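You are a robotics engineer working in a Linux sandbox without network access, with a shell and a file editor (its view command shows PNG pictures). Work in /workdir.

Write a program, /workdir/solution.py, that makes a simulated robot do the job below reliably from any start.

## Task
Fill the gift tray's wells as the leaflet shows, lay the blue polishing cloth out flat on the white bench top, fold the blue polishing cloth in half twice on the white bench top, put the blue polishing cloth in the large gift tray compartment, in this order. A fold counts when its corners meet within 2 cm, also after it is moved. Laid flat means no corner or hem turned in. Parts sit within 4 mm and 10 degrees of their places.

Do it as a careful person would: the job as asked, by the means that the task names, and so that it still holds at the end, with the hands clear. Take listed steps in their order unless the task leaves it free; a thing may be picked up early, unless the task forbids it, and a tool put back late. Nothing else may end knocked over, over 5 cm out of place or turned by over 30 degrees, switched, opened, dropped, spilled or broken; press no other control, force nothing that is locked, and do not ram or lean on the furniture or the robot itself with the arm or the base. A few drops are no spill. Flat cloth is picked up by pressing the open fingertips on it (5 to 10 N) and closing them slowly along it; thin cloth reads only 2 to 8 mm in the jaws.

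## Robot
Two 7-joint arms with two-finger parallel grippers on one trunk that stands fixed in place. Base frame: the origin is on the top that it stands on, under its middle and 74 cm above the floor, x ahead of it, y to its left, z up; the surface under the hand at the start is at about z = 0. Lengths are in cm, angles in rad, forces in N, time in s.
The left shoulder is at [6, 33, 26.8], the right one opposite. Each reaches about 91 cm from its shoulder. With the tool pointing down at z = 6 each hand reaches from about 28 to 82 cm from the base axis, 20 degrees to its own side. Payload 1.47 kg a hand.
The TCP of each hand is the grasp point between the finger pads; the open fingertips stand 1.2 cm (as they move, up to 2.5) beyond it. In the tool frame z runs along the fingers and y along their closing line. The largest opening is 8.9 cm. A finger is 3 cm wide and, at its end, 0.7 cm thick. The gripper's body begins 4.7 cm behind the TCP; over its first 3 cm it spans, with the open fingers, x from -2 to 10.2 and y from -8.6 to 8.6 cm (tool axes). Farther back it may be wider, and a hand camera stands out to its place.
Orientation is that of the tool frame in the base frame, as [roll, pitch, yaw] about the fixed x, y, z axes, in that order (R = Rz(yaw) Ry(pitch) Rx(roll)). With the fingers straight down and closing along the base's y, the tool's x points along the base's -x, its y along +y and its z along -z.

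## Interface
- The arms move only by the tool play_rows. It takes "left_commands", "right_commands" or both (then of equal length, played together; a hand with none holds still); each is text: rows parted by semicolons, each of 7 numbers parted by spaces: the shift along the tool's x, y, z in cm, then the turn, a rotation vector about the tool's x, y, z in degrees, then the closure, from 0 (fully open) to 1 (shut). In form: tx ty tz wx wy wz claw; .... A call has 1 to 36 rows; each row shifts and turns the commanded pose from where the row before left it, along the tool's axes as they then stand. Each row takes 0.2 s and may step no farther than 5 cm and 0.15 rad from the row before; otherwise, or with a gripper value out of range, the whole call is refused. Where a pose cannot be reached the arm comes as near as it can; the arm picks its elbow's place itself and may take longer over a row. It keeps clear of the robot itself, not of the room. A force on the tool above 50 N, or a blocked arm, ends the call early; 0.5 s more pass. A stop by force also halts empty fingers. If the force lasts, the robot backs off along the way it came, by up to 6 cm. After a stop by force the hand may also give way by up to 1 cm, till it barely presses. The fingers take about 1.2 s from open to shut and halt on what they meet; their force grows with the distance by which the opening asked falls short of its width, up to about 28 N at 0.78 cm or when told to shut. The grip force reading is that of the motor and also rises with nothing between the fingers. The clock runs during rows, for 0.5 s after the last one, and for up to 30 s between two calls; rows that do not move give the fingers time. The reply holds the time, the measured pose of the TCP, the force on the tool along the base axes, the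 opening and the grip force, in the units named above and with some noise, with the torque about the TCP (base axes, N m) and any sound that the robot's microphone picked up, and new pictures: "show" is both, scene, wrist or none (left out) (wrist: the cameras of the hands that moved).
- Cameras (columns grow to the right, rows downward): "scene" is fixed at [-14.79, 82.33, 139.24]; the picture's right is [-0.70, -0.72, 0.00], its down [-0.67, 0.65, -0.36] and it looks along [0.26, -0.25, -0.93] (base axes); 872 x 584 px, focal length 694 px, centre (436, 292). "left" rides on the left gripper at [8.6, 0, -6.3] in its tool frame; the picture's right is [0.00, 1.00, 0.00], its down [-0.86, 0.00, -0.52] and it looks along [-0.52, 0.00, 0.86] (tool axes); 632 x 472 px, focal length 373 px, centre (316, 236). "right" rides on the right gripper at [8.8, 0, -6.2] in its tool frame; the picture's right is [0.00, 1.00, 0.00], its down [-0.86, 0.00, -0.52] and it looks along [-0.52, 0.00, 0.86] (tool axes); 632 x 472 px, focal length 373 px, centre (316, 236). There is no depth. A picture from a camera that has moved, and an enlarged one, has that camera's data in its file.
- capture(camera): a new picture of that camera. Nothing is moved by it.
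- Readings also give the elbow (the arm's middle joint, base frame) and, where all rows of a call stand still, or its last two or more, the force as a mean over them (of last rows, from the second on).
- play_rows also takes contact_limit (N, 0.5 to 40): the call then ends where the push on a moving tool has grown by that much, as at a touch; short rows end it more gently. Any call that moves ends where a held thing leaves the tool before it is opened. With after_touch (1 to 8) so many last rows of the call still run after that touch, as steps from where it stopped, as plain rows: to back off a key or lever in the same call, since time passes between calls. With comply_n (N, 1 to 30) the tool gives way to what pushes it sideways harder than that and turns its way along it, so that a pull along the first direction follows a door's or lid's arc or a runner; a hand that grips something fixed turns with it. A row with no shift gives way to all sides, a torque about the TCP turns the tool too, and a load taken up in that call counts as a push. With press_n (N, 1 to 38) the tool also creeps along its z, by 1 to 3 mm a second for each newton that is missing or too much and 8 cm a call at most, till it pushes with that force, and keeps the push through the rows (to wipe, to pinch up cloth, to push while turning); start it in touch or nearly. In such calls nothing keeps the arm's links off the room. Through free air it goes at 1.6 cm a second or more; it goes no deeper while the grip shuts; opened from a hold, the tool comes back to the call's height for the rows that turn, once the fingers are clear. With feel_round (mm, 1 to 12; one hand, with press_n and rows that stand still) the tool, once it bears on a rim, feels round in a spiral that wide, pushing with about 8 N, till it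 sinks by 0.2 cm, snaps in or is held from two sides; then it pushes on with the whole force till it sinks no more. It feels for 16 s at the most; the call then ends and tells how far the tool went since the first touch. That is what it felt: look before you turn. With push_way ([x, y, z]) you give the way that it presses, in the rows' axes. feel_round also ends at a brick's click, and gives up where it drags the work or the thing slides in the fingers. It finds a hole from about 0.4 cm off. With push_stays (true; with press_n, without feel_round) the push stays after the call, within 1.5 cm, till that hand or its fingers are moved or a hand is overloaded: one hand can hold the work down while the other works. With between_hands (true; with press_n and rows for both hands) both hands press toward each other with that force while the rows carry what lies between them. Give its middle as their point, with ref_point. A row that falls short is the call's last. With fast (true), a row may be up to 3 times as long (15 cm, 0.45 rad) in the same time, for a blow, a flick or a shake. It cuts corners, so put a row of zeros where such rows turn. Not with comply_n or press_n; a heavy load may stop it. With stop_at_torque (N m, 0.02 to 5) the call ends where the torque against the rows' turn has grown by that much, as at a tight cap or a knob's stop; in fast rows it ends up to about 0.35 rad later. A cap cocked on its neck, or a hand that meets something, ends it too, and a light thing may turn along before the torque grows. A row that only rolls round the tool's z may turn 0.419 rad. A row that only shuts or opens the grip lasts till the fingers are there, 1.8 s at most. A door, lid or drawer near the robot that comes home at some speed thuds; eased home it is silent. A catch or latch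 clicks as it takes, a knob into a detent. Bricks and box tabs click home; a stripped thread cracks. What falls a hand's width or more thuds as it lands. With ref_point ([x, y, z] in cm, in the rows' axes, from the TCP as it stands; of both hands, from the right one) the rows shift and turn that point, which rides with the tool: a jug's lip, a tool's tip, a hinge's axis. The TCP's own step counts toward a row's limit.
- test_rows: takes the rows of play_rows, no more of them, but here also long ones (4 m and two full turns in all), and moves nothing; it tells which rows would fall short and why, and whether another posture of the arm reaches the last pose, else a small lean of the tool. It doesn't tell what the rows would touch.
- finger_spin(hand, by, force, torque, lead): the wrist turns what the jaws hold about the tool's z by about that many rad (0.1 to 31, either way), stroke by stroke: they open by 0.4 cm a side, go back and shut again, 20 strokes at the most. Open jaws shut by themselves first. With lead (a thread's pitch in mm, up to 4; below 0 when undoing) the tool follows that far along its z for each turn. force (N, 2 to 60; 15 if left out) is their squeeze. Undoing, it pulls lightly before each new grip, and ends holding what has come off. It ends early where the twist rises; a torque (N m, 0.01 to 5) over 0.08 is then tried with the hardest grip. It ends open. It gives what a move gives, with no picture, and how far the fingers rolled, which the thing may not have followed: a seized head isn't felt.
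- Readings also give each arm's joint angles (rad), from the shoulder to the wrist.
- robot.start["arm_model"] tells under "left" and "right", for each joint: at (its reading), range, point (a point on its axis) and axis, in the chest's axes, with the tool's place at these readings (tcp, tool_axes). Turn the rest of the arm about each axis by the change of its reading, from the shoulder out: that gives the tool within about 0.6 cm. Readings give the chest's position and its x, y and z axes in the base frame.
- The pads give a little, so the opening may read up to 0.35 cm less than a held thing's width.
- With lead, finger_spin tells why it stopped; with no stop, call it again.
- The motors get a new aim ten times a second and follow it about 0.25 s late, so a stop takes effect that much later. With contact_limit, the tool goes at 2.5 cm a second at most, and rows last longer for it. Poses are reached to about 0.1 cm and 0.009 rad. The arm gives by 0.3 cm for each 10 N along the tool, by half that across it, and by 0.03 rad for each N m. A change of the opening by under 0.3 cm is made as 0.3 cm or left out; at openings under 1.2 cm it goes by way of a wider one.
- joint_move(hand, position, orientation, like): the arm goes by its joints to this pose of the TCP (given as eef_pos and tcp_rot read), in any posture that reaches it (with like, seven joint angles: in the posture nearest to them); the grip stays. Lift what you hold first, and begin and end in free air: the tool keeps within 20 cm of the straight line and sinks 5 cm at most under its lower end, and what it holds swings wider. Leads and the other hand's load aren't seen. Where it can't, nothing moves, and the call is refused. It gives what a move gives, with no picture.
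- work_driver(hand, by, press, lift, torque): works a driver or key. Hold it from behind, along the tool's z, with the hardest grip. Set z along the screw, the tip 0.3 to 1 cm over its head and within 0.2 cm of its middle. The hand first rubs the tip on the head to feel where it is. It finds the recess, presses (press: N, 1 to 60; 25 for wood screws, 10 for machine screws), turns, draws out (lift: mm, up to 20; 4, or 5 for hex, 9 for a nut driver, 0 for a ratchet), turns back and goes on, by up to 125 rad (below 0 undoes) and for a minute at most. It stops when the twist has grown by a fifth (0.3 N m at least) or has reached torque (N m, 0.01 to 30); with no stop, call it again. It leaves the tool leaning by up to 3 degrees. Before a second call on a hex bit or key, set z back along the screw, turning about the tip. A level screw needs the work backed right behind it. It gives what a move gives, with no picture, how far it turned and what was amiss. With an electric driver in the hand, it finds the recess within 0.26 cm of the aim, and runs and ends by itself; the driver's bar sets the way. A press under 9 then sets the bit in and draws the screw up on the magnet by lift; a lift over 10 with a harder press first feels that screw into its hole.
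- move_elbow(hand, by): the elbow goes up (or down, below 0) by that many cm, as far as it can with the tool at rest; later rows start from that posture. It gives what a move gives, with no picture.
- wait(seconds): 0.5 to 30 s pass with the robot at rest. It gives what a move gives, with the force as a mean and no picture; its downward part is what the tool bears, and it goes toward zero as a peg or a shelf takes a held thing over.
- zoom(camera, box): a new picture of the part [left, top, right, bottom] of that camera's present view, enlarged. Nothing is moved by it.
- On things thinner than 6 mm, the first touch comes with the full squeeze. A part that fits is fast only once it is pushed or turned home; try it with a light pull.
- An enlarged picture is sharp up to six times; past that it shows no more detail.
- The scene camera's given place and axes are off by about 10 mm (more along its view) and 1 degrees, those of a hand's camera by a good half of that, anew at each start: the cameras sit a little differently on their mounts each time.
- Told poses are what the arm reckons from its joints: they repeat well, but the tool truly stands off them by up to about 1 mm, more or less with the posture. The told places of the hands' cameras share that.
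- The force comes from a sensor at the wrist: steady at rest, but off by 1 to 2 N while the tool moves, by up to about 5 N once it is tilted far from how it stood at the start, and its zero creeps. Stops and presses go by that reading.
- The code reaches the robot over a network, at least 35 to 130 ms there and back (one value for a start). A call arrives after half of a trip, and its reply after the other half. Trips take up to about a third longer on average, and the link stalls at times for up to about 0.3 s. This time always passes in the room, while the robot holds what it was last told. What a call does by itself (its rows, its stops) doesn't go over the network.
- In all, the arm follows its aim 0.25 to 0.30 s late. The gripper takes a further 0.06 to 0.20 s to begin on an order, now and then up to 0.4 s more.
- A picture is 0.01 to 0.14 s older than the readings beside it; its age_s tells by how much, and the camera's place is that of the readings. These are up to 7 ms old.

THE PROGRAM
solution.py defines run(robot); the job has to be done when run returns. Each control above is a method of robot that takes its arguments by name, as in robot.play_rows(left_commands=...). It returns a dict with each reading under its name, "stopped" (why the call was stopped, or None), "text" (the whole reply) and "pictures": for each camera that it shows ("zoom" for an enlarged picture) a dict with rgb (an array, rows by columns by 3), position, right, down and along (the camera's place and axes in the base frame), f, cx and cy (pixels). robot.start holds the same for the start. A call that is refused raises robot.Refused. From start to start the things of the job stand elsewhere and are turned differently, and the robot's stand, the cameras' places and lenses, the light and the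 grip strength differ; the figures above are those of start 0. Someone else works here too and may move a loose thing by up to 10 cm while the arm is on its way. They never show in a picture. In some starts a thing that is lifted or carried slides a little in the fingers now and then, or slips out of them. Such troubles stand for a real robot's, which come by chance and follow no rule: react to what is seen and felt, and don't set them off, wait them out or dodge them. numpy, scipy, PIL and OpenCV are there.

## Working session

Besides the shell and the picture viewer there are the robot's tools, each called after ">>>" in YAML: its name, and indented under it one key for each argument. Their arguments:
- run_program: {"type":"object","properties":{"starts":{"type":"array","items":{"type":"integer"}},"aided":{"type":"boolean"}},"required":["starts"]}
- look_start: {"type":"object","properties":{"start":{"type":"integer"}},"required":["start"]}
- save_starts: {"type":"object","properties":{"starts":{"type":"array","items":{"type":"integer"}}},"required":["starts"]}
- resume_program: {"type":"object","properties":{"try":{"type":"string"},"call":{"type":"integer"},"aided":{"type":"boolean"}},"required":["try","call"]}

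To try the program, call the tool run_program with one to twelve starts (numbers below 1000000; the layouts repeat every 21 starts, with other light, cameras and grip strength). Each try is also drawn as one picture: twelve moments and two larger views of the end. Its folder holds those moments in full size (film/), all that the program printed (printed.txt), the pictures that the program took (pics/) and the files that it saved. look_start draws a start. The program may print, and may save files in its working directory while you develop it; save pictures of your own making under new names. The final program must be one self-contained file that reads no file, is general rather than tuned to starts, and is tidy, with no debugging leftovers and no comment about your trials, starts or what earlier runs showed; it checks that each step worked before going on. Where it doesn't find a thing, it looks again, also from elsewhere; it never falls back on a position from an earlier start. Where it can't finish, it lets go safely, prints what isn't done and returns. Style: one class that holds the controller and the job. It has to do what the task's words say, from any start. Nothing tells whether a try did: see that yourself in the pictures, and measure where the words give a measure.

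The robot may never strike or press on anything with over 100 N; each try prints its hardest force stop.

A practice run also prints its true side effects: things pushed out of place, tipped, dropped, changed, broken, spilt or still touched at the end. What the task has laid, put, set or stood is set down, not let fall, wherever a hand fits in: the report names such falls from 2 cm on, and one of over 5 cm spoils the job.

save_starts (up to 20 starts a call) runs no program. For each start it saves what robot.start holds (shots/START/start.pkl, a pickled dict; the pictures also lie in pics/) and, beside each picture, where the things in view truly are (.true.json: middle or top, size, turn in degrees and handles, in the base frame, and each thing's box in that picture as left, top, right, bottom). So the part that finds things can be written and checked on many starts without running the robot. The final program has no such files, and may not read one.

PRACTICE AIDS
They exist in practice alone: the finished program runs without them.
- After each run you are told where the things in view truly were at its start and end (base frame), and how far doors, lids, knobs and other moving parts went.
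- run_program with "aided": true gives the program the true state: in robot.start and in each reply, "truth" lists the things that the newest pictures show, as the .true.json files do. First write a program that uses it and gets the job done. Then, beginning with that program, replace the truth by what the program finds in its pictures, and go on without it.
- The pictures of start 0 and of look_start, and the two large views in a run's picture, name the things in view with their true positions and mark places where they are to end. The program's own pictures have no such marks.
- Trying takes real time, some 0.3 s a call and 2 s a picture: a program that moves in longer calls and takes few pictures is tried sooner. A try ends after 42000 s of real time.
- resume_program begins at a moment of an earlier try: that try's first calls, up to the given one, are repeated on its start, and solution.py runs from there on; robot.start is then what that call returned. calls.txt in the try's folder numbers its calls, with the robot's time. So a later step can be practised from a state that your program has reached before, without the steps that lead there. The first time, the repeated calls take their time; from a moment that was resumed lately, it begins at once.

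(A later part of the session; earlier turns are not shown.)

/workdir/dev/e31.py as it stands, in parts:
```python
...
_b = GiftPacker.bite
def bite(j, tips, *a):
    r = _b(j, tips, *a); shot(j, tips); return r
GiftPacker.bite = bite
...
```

```bash
cd /workdir; cat src/00_head.py src/10_geom.py src/30_core.py
```

```text
"""Pack a gift set: seat six parts in the tray, then spread, fold and stow the cloth.

Lengths are in cm and angles in degrees. A hand pose is the vector
[x, y, z, yaw, lean_x, lean_y]: yaw is the heading that the hand's camera looks along,
and lean is the way and the angle by which the wrist leans from upright.
"""
from contextlib import suppress
from types import SimpleNamespace

import cv2
import numpy as np
from scipy.optimize import least_squares
from scipy.spatial.transform import Rotation

# The robot.
LEFT, RIGHT = "left", "right"
OTHER = {LEFT: RIGHT, RIGHT: LEFT}
SHOULDER = {LEFT: np.array([6.0, 33.0, 26.8]), RIGHT: np.array([6.0, -33.0, 26.8])}
LINKS = np.array([[0, 0, 0], [0, 0, 0], [0, 0, 29.3], [5.25, 0, 0], [-7.75, 0, 34.26], [0, 0, 0], [-7.6, 0, 9.7], [0, 0, 14.98]])
JOINT_SENSE = {LEFT: np.array([-1, 1, -1, 1, -1, 1, -1]), RIGHT: np.ones(7)}
JOINT_RANGE = np.array([[-3.0, -2.0, -3.0, 0.6, -3.0, -1.6, -2.9], [3.0, 2.0, 3.0, 3.15, 3.0, 3.0, 2.9]])
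ARM_SPHERES = [  # link, centre in that link's frame, radius
    [3, 0, -2, 0, 7.5], [3, -7.75, -2, 1.3, 6.0], [3, -7.75, 0, 8.3, 5.2], [3, -7.75, 0, 12, 5.0],
    [4, 0, 0, -19, 5.0], [4, 0, -1, -16, 4.8], [4, 0, -2, -13, 4.8], [4, 0, -3.5, -10, 4.7], [4, 0, -5, -7, 4.6],
    [4, 0, -5, -3.5, 4.6], [4, 0, -5, 0, 4.6], [5, 0, 0, 0, 4.8], [5, -3.8, 0, 0, 4.6],
    [7, 0, 0, -27, 4.4], [7, 0, 0, -23.5, 4.4], [7, 0, 0, -20, 4.4], [7, 0, 0, -16, 4.4],
    [7, 0, -2, -11, 4.0], [7, 0, 2, -11, 4.0], [7, 5.5, 0, -10, 1.5], [7, 8.7, 0, -6.3, 2.3], [7, 10, 0, -8.4, 2.4]]
OPEN = 8.9

# The fixed room: walls and the window sill that overhangs the bench.
BACK_WALL_X, SIDE_WALL_Y, FRONT_EDGE_X = 63.6, 103.0, -4.4
SILL = np.array([[42.0, -200.0, 36.3], [70.0, 29.7, 39.6]])

# The leaflet's dark drawings, as [leftward, up its slope] from the middle of its foot.
LEAFLET_SLOPE = np.array([0.454, 0.0, 0.891])
LEAFLET_DRAWINGS = np.array([[[11.5, 12.9], [4.4, 11.0], [8.5, 1.5], [15.8, 4.0]],
                             [[-6.8, 11.7], [-13.1, 11.7], [-13.1, 1.3], [-6.8, 1.3]],
                             [[14.3, 24.2], [8.7, 22.8], [12.2, 14.6], [17.8, 16.2]]])

# The tray, in its own frame: x points from the large compartment to the wells.
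TRAY_HALF, TRAY_RIM, FOAM_TOP, TRAY_FLOOR = np.array([16.25, 10.0]), 2.2, 1.52, 0.45
COMPARTMENT = np.array([-6.25, 0.0])

# The leaflet's plan in the order of its steps: the part, its well's middle and half its width.
WELLS = [SimpleNamespace(kind=kind, xy=np.array(xy), half=half) for kind, xy, half in [
    ("brooch", (12.7, -6.4), 1.87), ("phial", (12.7, 0.0), 1.37), ("pot", (12.7, 6.4), 2.1),
    ("thimble", (6.6, 0.0), 1.04), ("ring", (6.6, 6.4), 2.1), ("ring", (6.6, -6.4), 2.1)]]

# Each part's size, and the [z, radius] outlines of its coloured piece and of the rest, where that may bound the colour.
PARTS = {kind: SimpleNamespace(width=width, height=height, profile=profile, rest=rest) for kind, width, height, profile, rest in [
    ("brooch", 3.6, 2.5, [[2.38, 1.2], [2.53, 1.11]], None),
    ("phial", 2.6, 5.2, [[0.0, 1.05], [3.2, 1.27]], [[3.82, 0.92], [5.1, 0.95]]),
    ("pot", 4.0, 3.1, [[2.0, 1.87], [2.58, 1.95]], None),
    ("thimble", 2.0, 2.7, [[-0.2, 0.84], [2.3, 0.82]], None),
    ("ring", 4.0, 2.8, [[2.52, 2.01], [2.6, 2.01]], [[0.05, 2.0], [2.6, 2.01]])]}
GRASP_HEIGHT, CARRY_LIFT = 1.2, 4.6

# Where the hands wait and look from, and how far aside they go to look again.
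HOME = {LEFT: np.array([32.0, 58.0, 24.0, -135.0, 0.0, 0.0]), RIGHT: np.array([27.0, -4.0, 26.0, -120.0, 0.0, 0.0])}
PARKED = np.array([30.0, -30.0, 24.0, -150.0, 0.0, 0.0])
SURVEY_POSES = [[22, 70, 32, 0, -22, 0], [32, 52, 34, -90, 0, -18], [20, 83, 34, -90, 0, -18]]
NUDGES = [(0.0, 0.0), (-5.0, -9.0), (6.0, -3.0)]

# The cloth is worked in the lane: the strip of bench, as [x, y, heading], that both hands reach.
CLOTH_SIDE, OVERHANG = 28.4, 3.4
SPREAD_ROUNDS = 24
LANE = np.array([34.7, 25.0, -24.0])
SIDE = {LEFT: 1, RIGHT: -1}
LOOKOUTS = {LEFT: [[32, 22, 44, -114, -9, -19], [41, 38, 44, -114, -7, -15], [24, 62, 40, -90, 0, -16], [8, 72, 40, -90, 0, 0]],
            RIGHT: [[29, 23, 28, -90, 0, -10], [29, 12, 26, -255, 0, 0]]}


def unit(v):
    v = np.asarray(v, float)
    return v / np.maximum(np.linalg.norm(v, axis=-1, keepdims=True), 1e-9)


def length(v):
    return np.linalg.norm(v, axis=-1)


def heading(v):
    v = np.asarray(v, float)
    return np.degrees(np.arctan2(v[..., 1], v[..., 0]))


def toward(angle):
    return np.stack([np.cos(np.radians(angle)), np.sin(np.radians(angle))], -1)


def wrap(angle, period=360.0):
    return (angle + period / 2) % period - period / 2


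def turned(points, angle):
    return np.asarray(points, float) @ np.array([toward(angle), toward(angle + 90)])


def pose_at(xy, z, yaw, lean=(0.0, 0.0)):
    return np.array([xy[0], xy[1], z, yaw, lean[0], lean[1]], float)


def raised(pose, z):
    return pose_at(pose, z, pose[3], pose[4:])


def axes_of(poses):
    """The tool's axes (as columns) for one pose or an array of them."""
    poses = np.asarray(poses, float)
    zero = np.zeros_like(poses[..., 0])
    lean = Rotation.from_rotvec(np.stack([-poses[..., 5], poses[..., 4], zero], -1), degrees=True)
    spin = Rotation.from_rotvec(np.stack([zero, zero, poses[..., 3]], -1), degrees=True)
    return (lean * spin).as_matrix() * [-1.0, 1.0, -1.0]


def pose_of(position, axes):
    up = -axes[:, 2]
    lean = unit(up[:2]) * np.degrees(np.arctan2(length(up[:2]), up[2]))
    spin = axes_of(pose_at(position, 0, 0, lean)).T @ axes
    return pose_at(position, position[2], -heading(spin[:, 0]), lean)


def fingertip(width):
    """How far the fingertips stand beyond the TCP at this opening."""
    return np.sqrt(5.5 ** 2 - (width / 2 - 0.8) ** 2) - 2.94


def tip_pose(xy, z, yaw, lean=(0.0, 0.0), width=0.2):
    """The pose that has the middle of the fingertips at this place."""
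    pose = pose_at(xy, z, yaw, lean)
    pose[:3] -= fingertip(width) * axes_of(pose)[:, 2]
    return pose


def shifted(pose, xy=(0.0, 0.0), z=0.0):
    return pose + pose_at(xy, z, 0.0)


def box_distance(points, low, high):
    """Signed distance to an axis-parallel box."""
    beyond = np.maximum(np.asarray(low) - points, points - np.asarray(high))
    return length(np.maximum(beyond, 0)) + np.minimum(beyond.max(-1), 0)


def link_frames(hand, joints):
    """The origin and the axes of each link and, last, of the tool."""
    origin, frame = SHOULDER[hand], np.eye(3)
    origins, frames = [], []
    for index, (offset, angle) in enumerate(zip(LINKS, np.r_[joints * JOINT_SENSE[hand], np.pi])):
        c, s = np.cos(angle), np.sin(angle)
        origin = origin + frame @ offset
        frame = frame @ ([[c, 0, s], [0, 1, 0], [-s, 0, c]] if index in (1, 3, 5) else [[c, -s, 0], [s, c, 0], [0, 0, 1]])
        origins.append(origin)
        frames.append(frame)
    return np.array(origins), np.array(frames)


def sweep(hand, joints, poses, width, load):
    """Foresee the arm on its way through the poses, turning its joints as little as it can.

    Gives the spheres that cover it at each pose, and how much room its joints have left.
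    """
    tip, half = fingertip(width), width / 2
    spheres = ARM_SPHERES + load
    for side in (-1, 1):
        spheres += [[7, x, side * (half + 0.3), tip - 0.5, 0.5] for x in (-1.1, 0, 1.1)]
        spheres += [[7, x, side * (half + 0.5), tip - 2.2, 0.8] for x in (-0.8, 0.8)]
        spheres += [[7, 0, side * (half + 0.9), tip - 4.4, 1.6], [7, 0, side * (half + 2.2), tip - 7, 2.0]]
    spheres = np.array(spheres) * [1, 1, JOINT_SENSE[hand][0], 1, 1]
    link = spheres[:, 0].astype(int)
    joints = np.array(joints)
    origins, frames = link_frames(hand, joints)
    centres, room = [], []
    for pose, axes in zip(poses, axes_of(poses)):
        for _ in range(4):
            hinges = frames[range(7), :, [2, 1, 2, 1, 2, 1, 2]] * JOINT_SENSE[hand][:, None]
            jacobian = np.c_[np.cross(hinges, origins[7] - origins[:7]), 20 * hinges].T
            error = np.r_[pose[:3] - origins[7], 10 * np.cross(frames[7].T, axes.T).sum(0)]
            joints += jacobian.T @ np.linalg.solve(jacobian @ jacobian.T + 0.5 * np.eye(6), error)
            origins, frames = link_frames(hand, joints)
            short = length(pose[:3] - origins[7])
            if short < 0.2:
                break
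        centres.append(origins[link] + np.einsum("nij,nj->ni", frames[link], spheres[:, 1:4]))
        room.append(-short if short > 0.5 else 12 * min(*(joints - JOINT_RANGE[0]), *(JOINT_RANGE[1] - joints)))
    return SimpleNamespace(centres=np.array(centres), radii=spheres[:, 4], room=np.array(room), joints=joints)


def in_lane(along, across=0.0):
    return LANE[:2] + turned([along, across], LANE[2])


class GiftPacker:
    """The two-arm controller and the job. A step that can't go on raises RuntimeError."""

    def __init__(self, robot):
        self.robot = robot
        self.now = dict(robot.start)
        self.opening = {hand: self.now[hand + "_width"] for hand in SHOULDER}
        self.mount = {hand: np.zeros(7) for hand in SHOULDER}
        self.load = {hand: [] for hand in SHOULDER}
        self.white = {}
        self.tray = None
        self.leaflet = None
        self.clutter = {}
        self.loose = []
        self.filled = set()
        self.done = []
        self.random = np.random.default_rng(0)

    # ------------------------------------------------------------------ motion

    def pose(self, hand):
        """The measured pose, its yaw counted the way the last joint is wound."""
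        axes = Rotation.from_euler("xyz", self.now[hand + "_tcp_rot"]).as_matrix()
        pose = pose_of(self.now[hand + "_eef_pos"], axes)
        spin = np.degrees(self.now[hand + "_joint angles"][6]) * (1 if hand == LEFT else -1)
        near = heading(pose[:2] - SHOULDER[hand][:2]) - 180 + spin
        pose[3] = near + wrap(pose[3] - near)
        return pose

    def width(self, hand):
        return self.now[hand + "_width"]

    @staticmethod
    def unwound(hand, pose):
        """The same pose with the yaw that lies within the last joint's range."""
        middle = heading(pose[:2] - SHOULDER[hand][:2]) - 180
        return pose_at(pose, pose[2], middle + wrap(pose[3] - middle), pose[4:])

    @staticmethod
    def steps(waypoints, step=4.0, turn=7.5):
        """Poses along straight legs, the first left out. A waypoint may hold a pose per hand."""
        poses = []
        for a, b in zip(waypoints, waypoints[1:]):
            change = np.asarray(b) - a
            count = max(1, np.ceil(length(change[..., :3]).max() / step), np.ceil(length(change[..., 3:]).max() / turn))
            poses.extend(np.linspace(a, b, int(count) + 1)[1:])
        return np.array(poses)

    def room_distance(self, points):
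        """Distance from points to the furniture, the robot's columns and the things on the bench."""
        flat = points[..., :2]
        gaps = [BACK_WALL_X - points[..., 0], SIDE_WALL_Y - points[..., 1], box_distance(points, *SILL) - 0.5,
                length(flat) - 4.5]
        gaps += [np.maximum(length(flat - shoulder[:2]) - 7.0, points[..., 2] - 30) for shoulder in SHOULDER.values()]
        if self.leaflet is not None:
            local = turned(flat - self.leaflet[:2], -self.leaflet[2])
            face = 0.454 * points[..., 2] - 0.891 * local[..., 0]
            beyond = np.stack([face, abs(local[..., 1]) - 21.0, points[..., 2] - 26.5], -1)
            gaps.append(box_distance(beyond, -1e3, 0) - 0.3)
        return np.min(gaps, 0)

    def clutter_distance(self, points, ignore=()):
        """Distance from points to the tray and to the loose things, each a set of upright cylinders."""
        gaps = [np.full(points.shape[:-1], 99.0)]
        if self.tray is not None and "tray" not in ignore:
            local = np.dstack([turned(points[..., :2] - self.tray[:2], -self.tray[2]), points[..., 2]])
            gaps.append(box_distance(local, [*-TRAY_HALF, -9], [*TRAY_HALF, TRAY_RIM]))
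        upright = [(part.kind, part.xy, part.floor) for part in self.loose if "parts" not in ignore]
        upright += [(WELLS[index].kind, self.on_tray(WELLS[index].xy), TRAY_FLOOR) for index in self.filled]
        cylinders = [[*xy, PARTS[kind].width * (0.62 if kind == "brooch" else 0.5), floor + PARTS[kind].height]
                     for kind, xy, floor in upright]
        cylinders += [row for name, rows in self.clutter.items() if name not in ignore for row in rows]
        if cylinders:
            x, y, radius, height = np.transpose(cylinders)
            low = points[..., 2] < height.max() + 8
            near = points[low][:, None]
            distance = np.maximum(length(near[..., :2] - np.c_[x, y]) - radius, near[..., 2] - height)
            gaps[0][low] = distance.min(1)
        return np.min(gaps, 0)

    def on_tray(self, local):
        return self.tray[:2] + turned(local, self.tray[2])

    def margins(self, paths, width=None, ignore=()):
        """The room that the arms have at each pose of their paths; below zero it can't be taken."""
        arms = {hand: sweep(hand, self.now[hand + "_joint angles"], paths.get(hand, [self.pose(hand)]),
                            width if width and hand in paths else self.width(hand), self.load[hand]) for hand in SHOULDER}
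        left, right = arms.values()
        apart = length(left.centres[:, :, None] - right.centres[:, None]) - left.radii[:, None] - right.radii
        gaps = [apart.min((1, 2))]
        for arm in map(arms.get, paths):
            distance = np.minimum(self.room_distance(arm.centres), self.clutter_distance(arm.centres, ignore))
            gaps += [arm.room, (distance - arm.radii).min(1)]
        return np.min(gaps, 0)

    def margin(self, ways, width=None, ignore=()):
        """The least room along each hand's waypoints, not counting the way to the first."""
        waypoints = np.stack(list(ways.values()), 1)
        lead = self.steps([np.array([self.pose(hand) for hand in ways]), waypoints[0]], 8.0, 25.0)
        poses = np.array([*lead, *self.steps(waypoints, 1.5)])
        return self.margins(dict(zip(ways, poses.swapaxes(0, 1))), width, ignore)[len(lead) - 1:].min()

    def play(self, paths, openings=None, **options):
        """Run the hands through equally many poses. Tells whether the rows were stopped."""
        rows = {}
        for hand, poses in paths.items():
            poses = np.vstack([self.pose(hand), poses])
            axes = axes_of(poses)
            shifts = np.einsum("nij,ni->nj", axes[:-1], np.diff(poses[:, :3], axis=0))
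            turns = Rotation.from_matrix(axes[:-1].transpose(0, 2, 1) @ axes[1:]).as_rotvec(degrees=True)
            asked = np.broadcast_to(self.opening[hand] if openings is None else openings, len(shifts))
            self.opening[hand] = asked[-1]
            table = np.c_[shifts, turns, np.clip(1 - asked / OPEN, 0, 1)]
            rows[hand + "_commands"] = [" ".join(f"{value:.4f}" for value in row) for row in table]
        for first in range(0, len(shifts), 36):
            commands = {key: ";".join(lines[first:first + 36]) for key, lines in rows.items()}
            self.now.update(self.robot.play_rows(**commands, **options))
            if self.now["stopped"]:
                return True
        return False

    def follow(self, paths, openings=None):
        """Play paths that should meet nothing, and check that the hands arrived."""
        if self.play(paths, openings):
            raise RuntimeError(self.now["stopped"])
        for hand, poses in paths.items():
            if length(self.pose(hand)[:3] - poses[-1][:3]) > 1.5:
                raise RuntimeError(f"the {hand} hand fell short of its goal")

    def move(self, hand, *waypoints, step=3.0, opening=None):
        self.follow({hand: self.steps([self.pose(hand), *waypoints], step)}, opening)

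    def move_both(self, *waypoints, step=2.5):
        """Move both hands in step; each waypoint is a pair of poses, left then right."""
        poses = self.steps([np.array([self.pose(LEFT), self.pose(RIGHT)]), *map(np.array, waypoints)], step)
        self.follow({LEFT: poses[:, 0], RIGHT: poses[:, 1]})

    def grip(self, hand, opening, rows=1, **options):
        openings = np.linspace(self.opening[hand], opening, rows + 1)[1:]
        self.play({hand: np.tile(self.pose(hand), (rows, 1))}, openings, **options)

    def rest(self, seconds=0.5):
        self.now.update(self.robot.wait(seconds=seconds))

    def route(self, hand, goal, width, ignore=()):
        """Waypoints through free air: the plainest way if it is clear, else one bent until it is."""
        start, base = self.pose(hand), SHOULDER[hand][:2]

        def rated(vias):
            margins = self.margins({hand: self.steps([start, start, *vias, goal], 1.5)}, width, ignore)
            ramp = 0.12 * np.arange(len(margins)) - 0.4
            wanted = np.minimum(1.2, np.minimum(margins[0] + ramp, max(margins[-1], 0.3) + ramp[::-1]))
            return SimpleNamespace(vias=vias, lack=(np.maximum(wanted - margins, 0) ** 2).sum(),
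                                   passable=margins.min() > min(-0.3, margins[0] - 0.2))

        bearing = (heading(start[:2] - base) + heading(goal[:2] - base)) / 2
        hub = base + 29.0 * toward(bearing) if hand == LEFT else [28.0, (start[1] + goal[1]) / 2]
        aside = turned(unit(goal[:2] - start[:2]), 90)
        plain = [[]] + [[shifted((start + goal) / 2, by * aside)] for by in (5, -5, 10, -10)]
        for z in sorted({max(start[2], goal[2], floor) for floor in (0.0, 14.0, 22.0, 30.0)}):
            plain += [[raised(start, z), raised(goal, z)],
                      [raised(start, z), pose_at(hub, z, (start[3] + goal[3]) / 2), raised(goal, z)]]
        plain += [[raised(start, max(start[2], 12)), pose_at(hub, 18, (start[3] + goal[3]) / 2), raised(goal, max(goal[2], 12))]]
        best = None
        for option in map(rated, plain):
            if best is None or option.lack < best.lack:
                best = option
            if best.lack < 0.05:
                break
        random = np.random.default_rng(0)
        for _ in range(400):
            if best.lack < 0.05:
                break
            vias = np.array(best.vias) if len(best.vias) else np.linspace(start, goal, 5)[1:-1]
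            vias[random.integers(len(vias))] += random.normal(0, [2, 2, 2.5, 10, 6, 6]) * random.uniform(0.3, 1.5)
            vias[:, 2] = np.maximum(vias[:, 2], min(start[2], goal[2]))
            best = min(best, rated(vias), key=lambda option: option.lack)
        if not best.passable:
            raise RuntimeError(f"no clear way for the {hand} hand")
        return [*best.vias, goal]

    def travel(self, hand, goal, opening=None, ignore=(), step=4.5):
        way = self.route(hand, goal, self.width(hand) if opening is None else opening, ignore)
        self.move(hand, *way, step=step, opening=opening)

    def go_home(self, hand):
        """Go to the waiting place and there undo the twist that the upper arm has gathered."""
        home = HOME[hand]
        self.travel(hand, home)
        if abs(self.now[hand + "_joint angles"][2]) > 0.2:
            joints = [np.radians(heading(home[:2] - SHOULDER[hand][:2])) * JOINT_SENSE[hand][0], -0.3, 0.0, 2.3, 0.0, 1.1, 0.0]
            self.now.update(self.robot.joint_move(
                hand=hand, position=home[:3].tolist(), orientation=Rotation.from_matrix(axes_of(home)).as_euler("xyz").tolist(),
                like=sweep(hand, joints, np.tile(home, (3, 1)), OPEN, []).joints.tolist()))
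```

```bash
cd /workdir; cat src/70_fold.py; cat dev/e30.py dev/e29.py; cat dev/dbg.py; cat mk.sh; wc src/*
```

```text
    # ------------------------------------------------------------------ folding the cloth

    def fold(self, tips, yaws, depth, middle, way, arc):
        """Take the cloth at these tips and lay it over, along the way, to their mirror places.

        The arc gives the share of the way, the height and the lean at each waypoint.
        """
        if not self.bite(tips, yaws, depth):
            return False
        arcs, outwards = [], {}
        for hand, tip in tips.items():
            start, turn = self.tips(hand), 2 * wrap(way - tip.inward)
            change = pose_at(2 * ((middle - start[:2]) @ toward(way)) * toward(way), 0, turn)
            arcs.append([pose_at(start, z, start[3], lean) + share * change for share, z, lean in arc])
            outwards[hand] = tip.inward + turn
        self.steer(tips, np.swapaxes(arcs, 0, 1), 1.8)
        self.lay_edge(outwards, arc[-1][1])
        return True

    def fold_away(self, cloth):
        """Lay the two near corners on the far ones."""
        arc = [(0.06, 2.2, (0, 0)), (0.26, 6, (0, 0)), (0.5, 7.5, (-7, 3)), (0.78, 5, (-10, 4)), (1, 2.2, (-7, 3)), (1, 0.9, (-2, 0))]
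        for depth in (3.0, 3.3, 3.6, 3.3):
            frame = frame_of(cloth)
            tips = {hand: SimpleNamespace(xy=tip.xy, inward=frame.heading - 45 * SIDE[hand]) for hand, tip in zip(SIDE, corners_of(cloth)[:1:-1])}
            if self.fold(tips, {hand: tip.inward - 90 for hand, tip in tips.items()}, depth, frame.middle, frame.heading, arc):
                return
            cloth = self.spread_cloth()
        raise RuntimeError("the cloth's corners couldn't be taken")

    def fold_across(self):
        """Lay the doubled cloth's left edge on its right edge."""
        arc = [(0.05, 2, (-13, 0)), (0.26, 6.5, (-24, -9)), (0.5, 8, (-19, -20)), (0.78, 6, (-12, -27)), (1, 3, (-14, -32)), (1, 1.6, (-14, -32))]
        for depth in (3.4, 3.8, 3.8):
            self.stand_back()
            frame = frame_of(self.see_cloth())
            self.travel(RIGHT, PARKED)
            edge = SimpleNamespace(xy=frame.corners[0] + 5.5 * unit(frame.corners[3] - frame.corners[0]), inward=frame.heading - 90)
            if self.fold({LEFT: edge}, {LEFT: edge.inward - 90}, depth, frame.middle, edge.inward, arc):
                return
        raise RuntimeError("the cloth's edge couldn't be taken")

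    # ------------------------------------------------------------------ stowing the cloth

    def slide(self, *places):
        """Press on the folded cloth and slide it through places of [x, y, heading of its back]."""
        def pressing(x, y, back):
            lean = np.interp(length([x, y] - SHOULDER[LEFT][:2]), [15, 28], [25, 0])
            return tip_pose((x, y), 0.3 + 1.5 * np.sin(np.radians(lean)), back - 270, lean * toward(back - 90), 5.0)

        flat = self.steps([pose_at(place, 0, place[2]) for place in [*places[:1] * 3, *places]], 2.0, 5.0)
        path = np.array([pressing(*pose[[0, 1, 3]]) for pose in flat])
        if self.margin({LEFT: path}, 5.0) < -0.7:
            raise RuntimeError("no room to slide the cloth")
        self.travel(LEFT, shifted(path[0], z=2.5), 5.0)
        self.lower(LEFT, path[0][2] - 0.6, 3, 0.25)
        self.play({LEFT: shifted(path, z=self.pose(LEFT)[2] - path[0][2])}, press_n=4)
        self.lift_off([LEFT])

    def see_pack(self, xy, about):
        """The frame of the folded cloth that lies about there."""
        return frame_of(self.see_cloth(first=[pose_at(xy, 22, -90, (0, 18))]), about)

    def slide_to_edge(self):
        """Slide the folded cloth between the arm's foot and the tray, till its back overhangs the bench."""
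        self.go_home(LEFT)
        frame = frame_of(self.see_cloth())
        foot = SHOULDER[LEFT][1] + 6.3
        y = min(foot + 11.0, (foot + min(self.on_tray([-16.25, -10.0])[1], self.on_tray([-5.0, -10.0])[1])) / 2)
        self.slide([*frame.middle, frame.heading + 90], [34.0, 35.0, 130.0], [24.0, y, 180.0])
        frame = self.see_pack((24.0, y), 0)
        for _ in range(3):
            back = frame.corners[2:].mean(0)
            short = back[0] - FRONT_EDGE_X + OVERHANG
            if abs(short) < 0.6:
                return back
            self.slide([*frame.middle, frame.heading + 180], [frame.middle[0] - short, y, 180.0])
            frame = self.see_pack((-3.0, y + 2), 0)
        raise RuntimeError("the cloth couldn't be slid to the edge")

    def take_by_back(self, back):
        """Grip the overhanging cloth by its faces, and lift it till it hangs."""
        def beside(out, z, lean):
            return tip_pose((FRONT_EDGE_X - out, back[1]), z, -90, (-lean, 0))

        self.travel(LEFT, beside(7.5, 8, 60), 5.0)
        self.move(LEFT, beside(7.5, 1.0, 78))
        self.play({LEFT: self.steps([self.pose(LEFT), beside(0.7, 0.1, 78)], 1.0)}, contact_limit=4)
        self.grip(LEFT, 0.0, 6)
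        self.grip(LEFT, 0.0, 2)
        self.move(LEFT, beside(-1, 6, 55), tip_pose((-1, back[1] + 3), 14, -90, (-20, 10)), pose_at((0, 62), 21, -90), step=2.5)

    def lay_in_tray(self):
        """Lower the hanging cloth into the compartment, drawing its back toward the tray's end."""
        middle, out = self.on_tray(COMPARTMENT), toward(self.tray[2] + 180)
        way = [tip_pose(middle + along * out, z, self.tray[2] - 90, lean * out)
               for along, z, lean in [(-6, 17.5, 0), (-7, 12, 0), (-2.5, 9, 15), (1.5, 5, 32), (4.5, 1.6, 45)]]
        self.move(LEFT, way[0])
        self.move(LEFT, *way[1:], step=1.5)
        freed = way[-1] + np.r_[0.9 * axes_of(way[-1])[:, 1], 0, 0, 0]
        self.follow({LEFT: self.steps([way[-1], way[-1], freed, freed, shifted(freed, 3.5 * out, 1.5), shifted(freed, 4.5 * out, 5.5)], 0.7)}, 1.8)
def relay(j, cloth):
    left, right = corners_of(cloth)[:1:-1]
    if j.bite({LEFT: left, RIGHT: right}, {LEFT: LANE[2]-135, RIGHT: LANE[2]-45}): j.lay_by_hem()
@guarded
def run(robot):
    global LANDING
    s, j = begin(robot); j.clutter = {}
    trace('hang', 'bite')
    j.find_bearings(); j.fill_wells(); j.go_home(LEFT); j.clutter.pop('cloth')
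    high = j.tray[0] < 20
    LANDING = [(7, 6, 0.7, 18), (11, 2.5, 1, 15)] if high else [(8, 4, 0.7, 12), (12, 0.5, 1, 0)]
    LOG('FILLED', j.filled); LOG('!! high', high)
    for k in range(5):
        j.stand_back(); cloth = j.see_cloth(); frame_of(cloth); c = corners_of(cloth); left, right = c[:1:-1]
        if k == 4: break
        with suppress(RuntimeError):
            if cloth.area > 0.5*CLOTH_SIDE**2 and length(left.xy-right.xy) > 18: relay(j, cloth)
            else: j.open_out(cloth)
SPREAD_ROUNDS = 9
@guarded
def run(robot):
    s, j = begin(robot); j.clutter = {}
    trace('pick_up', 'insert', 'stretch', 'pinch'); watch('fold', 'take_by_back', 'lay_in_tray')
    j.find_bearings(); j.fill_wells(); j.go_home(LEFT); j.clutter.pop('cloth')
    LOG('FILLED', j.filled)
    j.fold_away(j.spread_cloth()); j.fold_across(); j.take_by_back(j.slide_to_edge()); j.lay_in_tray()
    j.see_pack(j.on_tray(COMPARTMENT), j.tray[2])


import pickle as _pk, time as _tm, sys as _sys, traceback as _tb
np.set_printoptions(precision=2, suppress=True, linewidth=200)
_log = open('log.txt', 'w')
def LOG(*a): print(*a, file=_log, flush=True)
class Spy:
    def __init__(s, robot):
        s.r = robot; s.start = robot.start; s.Refused = robot.Refused; s.n = 0; s.st = dict(robot.start); s.truth = robot.start.get('truth'); s.t0 = _tm.time(); s.job = None
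    def __getattr__(s, name):
        f = getattr(s.r, name)
        def call(**k):
            who = '>'.join(x.name for x in _tb.extract_stack()[-7:-1] if x.name not in ('g', 'play', 'follow', 'run', '<module>', 'main', '_run_module_as_main', '_run_code', '<lambda>', '<listcomp>'))
            r = f(**k); s.n += 1
            s.truth = r.get('truth', s.truth)
            if name in ('capture', 'zoom'):
                pic = list(r['pictures'].values())[0]
                _pk.dump({**{a: b for a, b in pic.items() if a != 'rgb'}, 'cam': k['camera'], 'truth': s.truth, 'who': who, 'job': {a: b for a, b in vars(s.job).items() if a not in ('robot', 'now')} if s.job else None,
                          'png': cv2.imencode('.png', pic['rgb'])[1], 'st': {a: b for a, b in s.st.items() if a not in ('pictures', 'truth')}}, open(f'c{s.n:03d}.pkl', 'wb'))
                LOG(f'#{s.n} cap {k["camera"]} {who}')
                if 'see_cloth' in who: s.cloth()
            else:
                s.st.update(r)
                hands = [h for h in ('left', 'right') if h+'_commands' in k or k.get('hand') == h]
                for h in hands:
                    LOG(f"#{s.n} [{_tm.time()-s.t0:.0f}s t={s.st['t']:.0f}] {who} {h[0]} {pose_of(s.st[h+'_eef_pos'], Rotation.from_euler('xyz', s.st[h+'_tcp_rot']).as_matrix())} z={s.st[h+'_eef_pos'][2]} F={np.array(s.st[h+'_contact_force'])} M={np.array(s.st[h+'_moment'])*100} w={s.st[h+"_width"]},g={s.st[h+'_grip_force']} q3,7={s.st[h+'_joint angles'][2]:.1f},{s.st[h+'_joint angles'][6]:.1f}")
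                for l in r['text'].split('\n'):
                    if not l.startswith(('t:', 'left_', 'right_', 'chest', 'head pan', 'stops so', 'hardest', 'truth')) and ('joints allow' not in l or 'out of reach' in l) and 'push on the' not in l and 'as much as was asked' not in l: LOG('    !!', l.replace("out of reach, approached as far as the arm can", "OOR")[:250])
            return r
        return call
    def things(s, name): return [t for t in s.truth or [] if name in t['name']]
    def cloth(s):
        for t in s.things('polishing cloth'): LOG('CLOTH', t['own_corners'], 'open', t['lies_open'], 'top', t['top_z']); return np.array(t['own_corners'])
def begin(robot):
    spy = Spy(robot); j = GiftPacker(spy); spy.job = j
    for h in SHOULDER:
        if robot.start[h+'_grip_force'] > 5: j.opening[h] = 0.0
    j.clutter['shirt'] = [(20, -8, 11, 11)]
    return spy, j
def trace(*names):
    def wrapm(name):
        f = getattr(GiftPacker, name)
        def g(*a, **k):
            r = f(*a, **k)
            def fmt(v):
                if isinstance(v, SimpleNamespace): return '{'+' '.join(f'{a}={fmt(b)}' for a, b in vars(v).items() if np.size(b) < 13)+'}'
                if isinstance(v, (list, tuple)): return '['+' '.join(map(fmt, v))+']'
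                return f'{v:.2f}' if isinstance(v, (float, np.floating)) else str(v).replace('\n', '')
            LOG('   =', name, fmt(r), a[0].tray if name in ('track_tray', 'calibrate') else '')
            return r
        setattr(GiftPacker, name, g)
    for n in names: wrapm(n)
def guarded(f):
    def run(robot):
        try: f(robot)
        except Exception as e: LOG('FAIL', _tb.format_exc()); print('FAIL', repr(e))
    return run
def snap(*names):
    def wrapm(name):
        f = getattr(GiftPacker, name)
        def g(j, hands, *a, **k):
            r = f(j, hands, *a, **k)
            for h in hands: j.robot.capture(camera=h)
            return r
        setattr(GiftPacker, name, g)
    for n in names: wrapm(n)
def watch(*names):
    play = GiftPacker.play
    def g(j, paths, *a, **k):
        r = play(j, paths, *a, **k); st = [x.name for x in _tb.extract_stack()]
        if any(all(p in st for p in n.split('>')) for n in names) and 'travel' not in st and 'touch_down' not in st:
            for h in paths: j.robot.capture(camera=h)
            j.robot.cloth()
        return r
    g.__code__ = g.__code__.replace(co_name='g'); GiftPacker.play = g
_fo = frame_of
def frame_of(cloth, *a):
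    f = _fo(cloth, *a); LOG('FRAME area %.2f' % (cloth.area/28.4**2), 'mid', f.middle, 'h %.0f' % f.heading, 'sides', f.sides, 'skew %.1f stray %.1f' % (f.skew, f.stray), 'ang', [round(t.angle) for t in corners_of(cloth, *a)]); return f
class suppress:
    def __init__(s, *e): s.e = e
    def __enter__(s): pass
    def __exit__(s, t, e, tb):
        if t and issubclass(t, s.e): LOG('    !! SUPPRESSED', e, [x.name for x in _tb.extract_tb(tb)]); return True
cat src/[0-8]*.py dev/dbg.py "$@" > solution.py; python3 -m py_compile solution.py
   70   683  4162 src/00_head.py
  120   584  4586 src/10_geom.py
  250  1496 12138 src/20_vis.py
  196  1167 10816 src/30_core.py
   87   565  4982 src/40_look.py
  212  1303 11367 src/50_parts.py
  203  1305 11397 src/60_cloth.py
  102   673  5733 src/70_fold.py
 1240  7776 65181 total
```

```bash
cd /workdir; sed -i 's/def bite(j, tips, \*a):/def bite(j, tips, *a, **k):/; s/r = _b(j, tips, \*a);/r = _b(j, tips, *a, **k);/' dev/e31.py; sh mk.sh dev/state.py dev/e31.py; cat src/20_vis.py | sed -n 150,250p; cat dev/cr.py; cat dev/cc.py; cat s.sh l.sh
```

```text
def part_errors(view, part, pixels, xy, floor):
    """How far an outline lies from that of an upright part.

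    Its foot, where the colour fades, counts less; over the dark tray the colour bleeds outward.
    """
    bleed = (floor > 0) * 1.7 * length(view.origin - [*xy, 2.0]) / view.focal

    def distance(profile):
        levels = np.linspace(*profile, 12)
        gaps = length(to_level(view, pixels, floor + levels[:, 0]) - xy) - levels[:, 1:]
        return gaps.min(0), levels[gaps.argmin(0), 0]

    errors, z = distance(np.add(part.profile, [0, bleed]))
    errors = errors * np.where((z < 1.0) & (errors < 0), 0.3, 1.0)
    if part.rest:
        rest = distance(part.rest)[0]
        errors = np.where((abs(rest) < abs(errors)) & (abs(errors) > 0.3), rest, errors)
    return errors


def stands_out(view, kind, pixels):
    """Whether a patch is more than a shade within cloth or lining of a like colour."""
    halo = np.clip(1.35 * pixels - 0.35 * pixels.mean(0), 0, 2 * view.centre - 1)
    return np.median(under({"brooch": view.red, "phial": view.blue}.get(kind, view.yellow), halo)) < 0.13


def brooch_heading(view, xy, floor):
    """The heading at which all four sides of a square meet edges of the brooch's top."""
    angles = np.arange(0.0, 360.0, 0.5)
    out, along = toward(angles)[:, None], toward(angles + 90)[:, None] * np.linspace(-1.5, 1.5, 16)[:, None]
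    shades = np.array([sample(view, view.light, at_height(xy + radius * out + along, floor + 2.1)).mean(1)
                       for radius in np.arange(1.55, 2.1, 0.04)])
    edges = np.sqrt(abs(shades[2:] - shades[:-2]).max(0))
    return angles[edges.reshape(4, -1).sum(0).argmax()]


def top_view(view, image, middle, half, z, cell=0.2):
    """The image as seen from straight above at the height z, and the place of each of its cells."""
    marks = np.arange(-half, half, cell)
    places = middle + np.dstack(np.meshgrid(marks, marks))
    return sample(view, image, at_height(places, z)), places


def largest_patch(mask):
    count, labels, stats, _ = cv2.connectedComponentsWithStats(np.uint8(mask))
    return np.uint8(labels == 1 + stats[1:, cv2.CC_STAT_AREA].argmax()) if count > 1 else np.uint8(mask)


def heap_cylinders(view, mask, height):
    """Upright cylinders that cover a heap of cloth, which rises from its edges."""
    above, places = top_view(view, mask, view.origin[:2], 45, 1.0, 0.5)
    heap = largest_patch(cv2.morphologyEx(np.uint8(above > 0.5), cv2.MORPH_OPEN, np.ones((3, 3))))
    depth = 0.5 * cv2.distanceTransform(heap, cv2.DIST_L2, 3)[::4, ::4]
    if (depth > 0).sum() < 12:
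        return []
    return [[*xy, 1.2, height * min(1.0, 0.1 + inward / 5)] for xy, inward in zip(places[::4, ::4][depth > 0], depth[depth > 0])]


def cloth_cells(view):
    """Cell by cell of the bench: 1 where the view shows blue, -1 where it shows none, else 0."""
    return top_view(view, np.sign(view.blue - 0.15) * view.clear, [30.0, 42.0], 54, 0.3, 0.12)


def shape_of(mask, places):
    """A patch of cloth as it lies: its outline, its area and points all over it."""
    contour = max(cv2.findContours(mask, cv2.RETR_EXTERNAL, cv2.CHAIN_APPROX_NONE)[0], key=len)
    outline, points = under(places, contour[:, 0]), places[mask > 0]
    return SimpleNamespace(outline=outline, points=points, middle=points.mean(0), area=area(outline))


def tip_of(cloth, reach):
    """The outline's point of greatest reach, the heading from there into the cloth, and its angle there."""
    outline = np.roll(cloth.outline, -reach.argmax(), 0)
    xy, sides = outline[0], []
    for side in (outline, outline[::-1]):
        near, far = (side[np.argmax(length(side - xy) > distance)] for distance in (0.5, 2.2))
        sides.append(heading(far - near))
    inward = heading(cloth.points[length(cloth.points - xy) < 5.0].mean(0) - xy)
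    return SimpleNamespace(xy=xy, inward=inward, angle=abs(wrap(sides[0] - sides[1])))


def corners_of(cloth, about=LANE[2]):
    """The cloth's four outermost tips: far left, far right, near right, near left."""
    turn = about + wrap(cv2.minAreaRect(np.float32(cloth.outline))[2] - about, 90)
    return [tip_of(cloth, cloth.outline @ toward(turn + angle)) for angle in (45, -45, -135, 135)]


def frame_of(cloth, about=LANE[2]):
    """The quadrilateral along the cloth's four sides, and how far the outline strays from it."""
    tips, lines = np.array([tip.xy for tip in corners_of(cloth, about)]), []
    for a, b in zip(tips, np.roll(tips, -1, 0)):
        side = cloth.outline[length(cloth.outline - np.linspace(a, b, 25)[3:-3, None]).argmin(1)]
        dx, dy, x, y = cv2.fitLine(np.float32(side), cv2.DIST_L1, 0, 0.01, 0.01).ravel()
        lines.append([dy, -dx, dx * y - dy * x])
    meetings = np.cross(lines, np.roll(lines, 1, 0))
    corners = meetings[:, :2] / (meetings[:, 2:] + 1e-9)
    gaps = length(cloth.outline - np.vstack([corners, resampled(corners, 200)])[:, None])
    return SimpleNamespace(corners=corners, middle=corners.mean(0), sides=length(corners - np.roll(corners, -1, 0)),
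                           heading=heading([1, 1, -1, -1] @ corners), skew=np.ptp(length(corners[:2] - corners[2:])),
                           stray=max(gaps.min(0).max(), gaps.min(1).max()))
import sys
exec(open('/workdir/dev/off.py').read())
F=sorted(glob.glob(f'/workdir/runs/{sys.argv[1]}*/c*.pkl')); F=eval(sys.argv[2]) if len(sys.argv)>2 else F; n=int(sys.argv[3]) if len(sys.argv)>3 else 4; h=int(sys.argv[4]) if len(sys.argv)>4 else 170
ims=[]
for f in F:
    p=load(f); im=p['rgb'][...,::-1]
    if h and p['cam']!='scene': im=im[max(0,290-int(h*0.8)):290+int(h*0.5),316-h:316+h]
    im=(255*(im/255.)**0.7).astype(np.uint8).copy(); cv2.putText(im,f.split('/')[-2][9:]+':'+f[-7:-4]+p['cam'][0],(3,20),0,0.6,(0,0,255),2); ims.append(im)
montage(ims,n,min(340,1400//n),'/workdir/tmp/a.png')
import sys
exec(open('/workdir/dev/off.py').read())
rows=[]; sl=sys.argv[2]; w=int(sys.argv[3]) if len(sys.argv)>3 else 160; who=sys.argv[4] if len(sys.argv)>4 else 'see_cloth'
for d in sorted(glob.glob(f'/workdir/runs/{sys.argv[1]}'),key=lambda d:int(d.split('start')[-1])):
    F=eval("[f for f in sorted(glob.glob(d+'/c*.pkl')) if who in pickle.load(open(f,'rb'))['who']]["+sl+"]"); row=[]
    for f in F:
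        j,v=restore(f); C=np.array([t for t in v.truth if 'polishing' in t['name']][0]['own_corners'])
        order=[np.argmax(C[:,:2]@toward(LANE[2]+a)) for a in (45,-45,-135,135)]
        for i in order:
            c=C[i]; m=np.linspace(4,-4,w); X,Y=np.meshgrid(c[0]+m,c[1]+m,indexing='ij')
            im=sample(v,v.rgb[...,::-1],at_height(np.dstack([X,Y]),0.2)); im=(255*(im/255)**0.75).astype(np.uint8)
            q=to_level(v,to_pixels(v,c[None]),0.2)[0]; cv2.circle(im,(int(w/2-(q[1]-c[1])*w/8),int(w/2-(q[0]-c[0])*w/8)),2,(0,0,255),1)
            cv2.putText(im,'%s:%s c%d z%.1f'%(d.split('start')[-1],f[-7:-4],i,c[2]),(2,12),0,0.45,(0,0,255),1); im[:,-1]=0; im[-1]=0; row.append(im)
    rows.append(row)
n=max(map(len,rows)); blank=np.zeros((w,w,3),np.uint8)
cv2.imwrite('/workdir/tmp/a.png',np.vstack([np.hstack(r+[blank]*(n-len(r))) for r in rows]))
for d in $(ls -d runs/$1 | sort -t t -k3 -n); do echo "== ${d#runs/}"; sed -n '/FILLED/,$p' $d/log.txt | grep -E "${2:-FRAME|= (hang|bite F)|!!|Error}" | sed -E 's/([0-9]\.[0-9])[0-9]([] ])/\1\2/g' | tr -s ' ' | cut -c1-150; done
R=runs/${2:-x}; [ -d $R ] || R=$(ls -dt runs/${2:-}*/ | head -1); grep -E "${1:-.}" $R/log.txt | sed -E 's/ z=[^ ]* F=/ F=/; s/M=.* w=/w=/; s/ \[[0-9]+s t=[0-9]+\]//; s/[a-z_>]*>([a-z_]+>[a-z_]+ )/\1/; /^#/s/([0-9]\.[0-9])[0-9]([] ])/\1\2/g; s/,g=.*//' | tr -s ' ' | cut -c1-170
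```

>>> resume_program:
  try: "051_start2"
  call: 160
  aided: true

```text
start 2: the program ran to its end; ended at 440 s after 123 calls; force stops 0; side effects: none; picture: runs/065_start2/film.png
truly, at the start (base frame, cm): gift tray middle [16.7, 78.7, 1.1], turned -90.0 degrees; napkin ring middle [36.5, 51.2, 1.4], turned -115.0 degrees; thimble middle [41.9, 33.0, 1.4], turned -81.0 degrees; napkin ring middle [31.8, 61.0, 1.4], turned -109.0 degrees; pill pot middle [33.7, 41.7, 1.6], turned -77.0 degrees; polish phial middle [24.8, 63.9, 2.6], turned -66.0 degrees; brooch mount middle [17.0, 93.6, 1.3], turned -89.0 degrees; blue polishing cloth middle [19.5, 44.7, 1.6], its own corners [[13.6, 49.4, 0.1], [9.6, 43.4, 1.0], [29.2, 41.0, 0.1], [22.7, 53.4, 0.1]], 26% lying open; white bench top top [29.6, 19.2, 0.0], turned -90.0 degrees; large gift tray compartment top [10.5, 78.7, 0.4], turned -90.0 degrees; yellow t-shirt middle [19.9, -7.1, 3.2], its own corners (two of the hem, then the upper outer ends) [[12.0, -7.5, 0.1], [19.2, -6.7, 0.1], [24.8, -16.9, 0.1], [14.4, 0.6, 0.1]], the middle of its top edge [28.3, -9.3, 0.5], 20% lying open
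truly, at the end (base frame, cm): gift tray middle [16.7, 78.7, 1.1], turned -90.0 degrees; napkin ring middle [23.3, 72.2, 1.9], turned -145.0 degrees; thimble middle [23.3, 78.7, 1.9], turned -96.0 degrees; napkin ring middle [23.3, 85.1, 1.9], turned -123.0 degrees; pill pot middle [29.4, 85.2, 2.1], turned -123.0 degrees; polish phial middle [29.4, 78.6, 3.1], turned -66.0 degrees; brooch mount middle [29.4, 72.3, 1.8], turned -90.0 degrees; blue polishing cloth middle [34.3, 24.7, 0.1], its own corners [[15.2, 17.1, 0.1], [41.3, 7.1, 0.1], [53.0, 31.6, 0.3], [27.4, 42.7, 0.4]], 98% lying open; white bench top top [29.6, 19.2, 0.0], turned -90.0 degrees; large gift tray compartment top [10.5, 78.7, 0.4], turned -90.0 degrees; yellow t-shirt middle [19.9, -7.1, 3.2], its own corners (two of the hem, then the upper outer ends) [[12.0, -7.5, 0.1], [19.2, -6.7, 0.1], [24.8, -16.9, 0.1], [14.4, 0.6, 0.1]], the middle of its top edge [28.3, -9.3, 0.5], 20% lying open; leaflet middle [51.7, 72.5, 13.3], turned -93.0 degrees
```

```bash
cd /workdir; grep -E "TIP|FRAME|hang" runs/065_start2/log.txt | grep -v '^#' | cut -c1-150;  python3 dev/cr.py 065_start2 "[f for f in F if load(f)['cam']=='left' and 'shot' in load(f)['who']][1:11]+[f for f in F if load(f)['cam']=='right' and 'shot' in load(f)['who']][-10:]" 5 130
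```

```text
TIP 11 l c2 tipz 0.1 w 0.36 rel [ 3.  -0.7  0.2] abs [29.1 41.8  0. ]
TIP 23 r c0 tipz 0.0 w 0.2 rel [ 7.1 -3.3 -0. ] abs [30.9 23.2  0.1]
   = hang 28.71 
TIP 39 l c3 tipz 0.1 w 0.24 rel [ 0.1 -0.  -0.6] abs [34.3 27.8  0.7]
   = hang 25.47 
TIP 44 l c3 tipz 0.5 w 0.24 rel [ 0.1 -0.  -0.5] abs [50.4 31.2  1. ]
TIP 44 r c0 tipz 0.6 w 0.2 rel [-7.8 -1.6  0.5] abs [33.8 12.5  0.1]
TIP 47 l c3 tipz 0.5 w 2.84 rel [-0.2 -0.4 -0.9] abs [50.4 30.9  1.4]
TIP 47 r c0 tipz 0.4 w 2.81 rel [-7.9 -1.8  0.3] abs [33.7 12.5  0.1]
TIP 50 l c3 tipz 1.6 w 2.84 rel [-0.5 -0.5  0.2] abs [51.2 30.8  1.4]
TIP 50 r c0 tipz 1.6 w 2.81 rel [-7.8 -2.7  1.6] abs [33.7 12.5  0.1]
TIP 53 l c3 tipz 1.2 w 2.84 rel [-0.7 -1.1  0.4] abs [51.5 30.7  0.8]
TIP 53 r c0 tipz 1.2 w 2.81 rel [-8.  -3.6  1.1] abs [33.7 12.5  0.1]
TIP 56 l c3 tipz 0.2 w 2.84 rel [-1.  -1.5  0.1] abs [52.  30.6  0.1]
TIP 56 r c0 tipz 0.2 w 2.81 rel [-8.  -4.5  0.1] abs [33.6 12.7  0.1]
TIP 59 l c3 tipz 0.2 w 2.84 rel [-1.  -1.7  0.1] abs [52.6 30.7  0.1]
TIP 59 r c0 tipz 0.2 w 2.81 rel [-8.3 -5.6  0.1] abs [33.5 13.1  0.1]
TIP 62 l c3 tipz 2.7 w 2.84 rel [-1.  -2.   1.9] abs [52.4 30.8  0.8]
TIP 62 r c0 tipz 2.8 w 2.81 rel [-8.4 -5.6  2.7] abs [33.5 13.1  0.1]
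TIP 65 l c3 tipz 2.7 w 2.84 rel [-0.7  1.   1.9] abs [52.4 30.8  0.8]
TIP 65 r c0 tipz 2.7 w 2.81 rel [-8.3 -3.3  2.2] abs [33.5 13.1  0.1]
TIP 68 l c3 tipz 2.7 w 2.84 rel [-0.7  1.   1.9] abs [52.4 30.8  0.8]
TIP 68 r c0 tipz 2.7 w 2.81 rel [-8.3 -3.3  2.2] abs [33.5 13.1  0.1]
TIP 84 l c2 tipz 0.1 w 0.2 rel [-0.3 -0.  -0. ] abs [29.3 34.6  0.1]
TIP 84 r c1 tipz -0.0 w 0.24 rel [-0.7  0.  -1.4] abs [30.3 11.4  1.4]
   = hang 23.70 
TIP 89 l c2 tipz 0.5 w 0.2 rel [-0.3  0.1  0. ] abs [50.6 30.6  0.5]
TIP 89 r c1 tipz 0.4 w 0.24 rel [-0.6 -0.1 -1.4] abs [40.1  9.1  1.8]
TIP 92 l c2 tipz 0.6 w 2.81 rel [-0.6  1.3 -0.5] abs [52.1 30.8  1. ]
TIP 92 r c1 tipz 0.6 w 2.75 rel [-0.3  1.2 -0.6] abs [41.   7.8  1.2]
TIP 95 l c2 tipz 1.5 w 2.81 rel [-0.4  1.4  1.2] abs [52.8 31.4  0.3]
TIP 95 r c1 tipz 1.6 w 2.75 rel [-0.2  0.5  1.1] abs [41.1  7.6  0.5]
TIP 98 l c2 tipz 1.2 w 2.81 rel [-0.3  0.4  0.9] abs [52.8 31.4  0.3]
TIP 98 r c1 tipz 1.2 w 2.75 rel [-0.2 -0.3  0.7] abs [41.1  7.6  0.5]
TIP 101 l c2 tipz 0.3 w 2.81 rel [-0.2 -0.2 -0. ] abs [52.9 31.5  0.3]
TIP 101 r c1 tipz 0.2 w 2.75 rel [-0.2 -0.5  0.1] abs [41.3  7.   0.1]
TIP 104 l c2 tipz 0.6 w 2.75 rel [-0.2 -1.   0.4] abs [53.  31.6  0.3]
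TIP 104 r c1 tipz 0.2 w 2.75 rel [-0.1 -1.1  0.1] abs [41.5  6.9  0.1]
TIP 107 l c2 tipz 2.7 w 2.81 rel [-0.2 -1.   2.3] abs [53.  31.6  0.3]
TIP 107 r c1 tipz 2.7 w 2.75 rel [-0.9 -0.9  2.7] abs [41.3  7.1  0.1]
TIP 110 l c2 tipz 2.7 w 2.81 rel [-0.2  1.6  2.5] abs [53.  31.6  0.3]
TIP 110 r c1 tipz 2.7 w 2.75 rel [-0.3  0.4  2.8] abs [41.3  7.1  0.1]
TIP 113 l c2 tipz 2.8 w 2.81 rel [-0.1  1.6  2.5] abs [53.  31.6  0.3]
TIP 113 r c1 tipz 2.7 w 2.75 rel [-0.2  0.5  2.8] abs [41.3  7.1  0.1]
```

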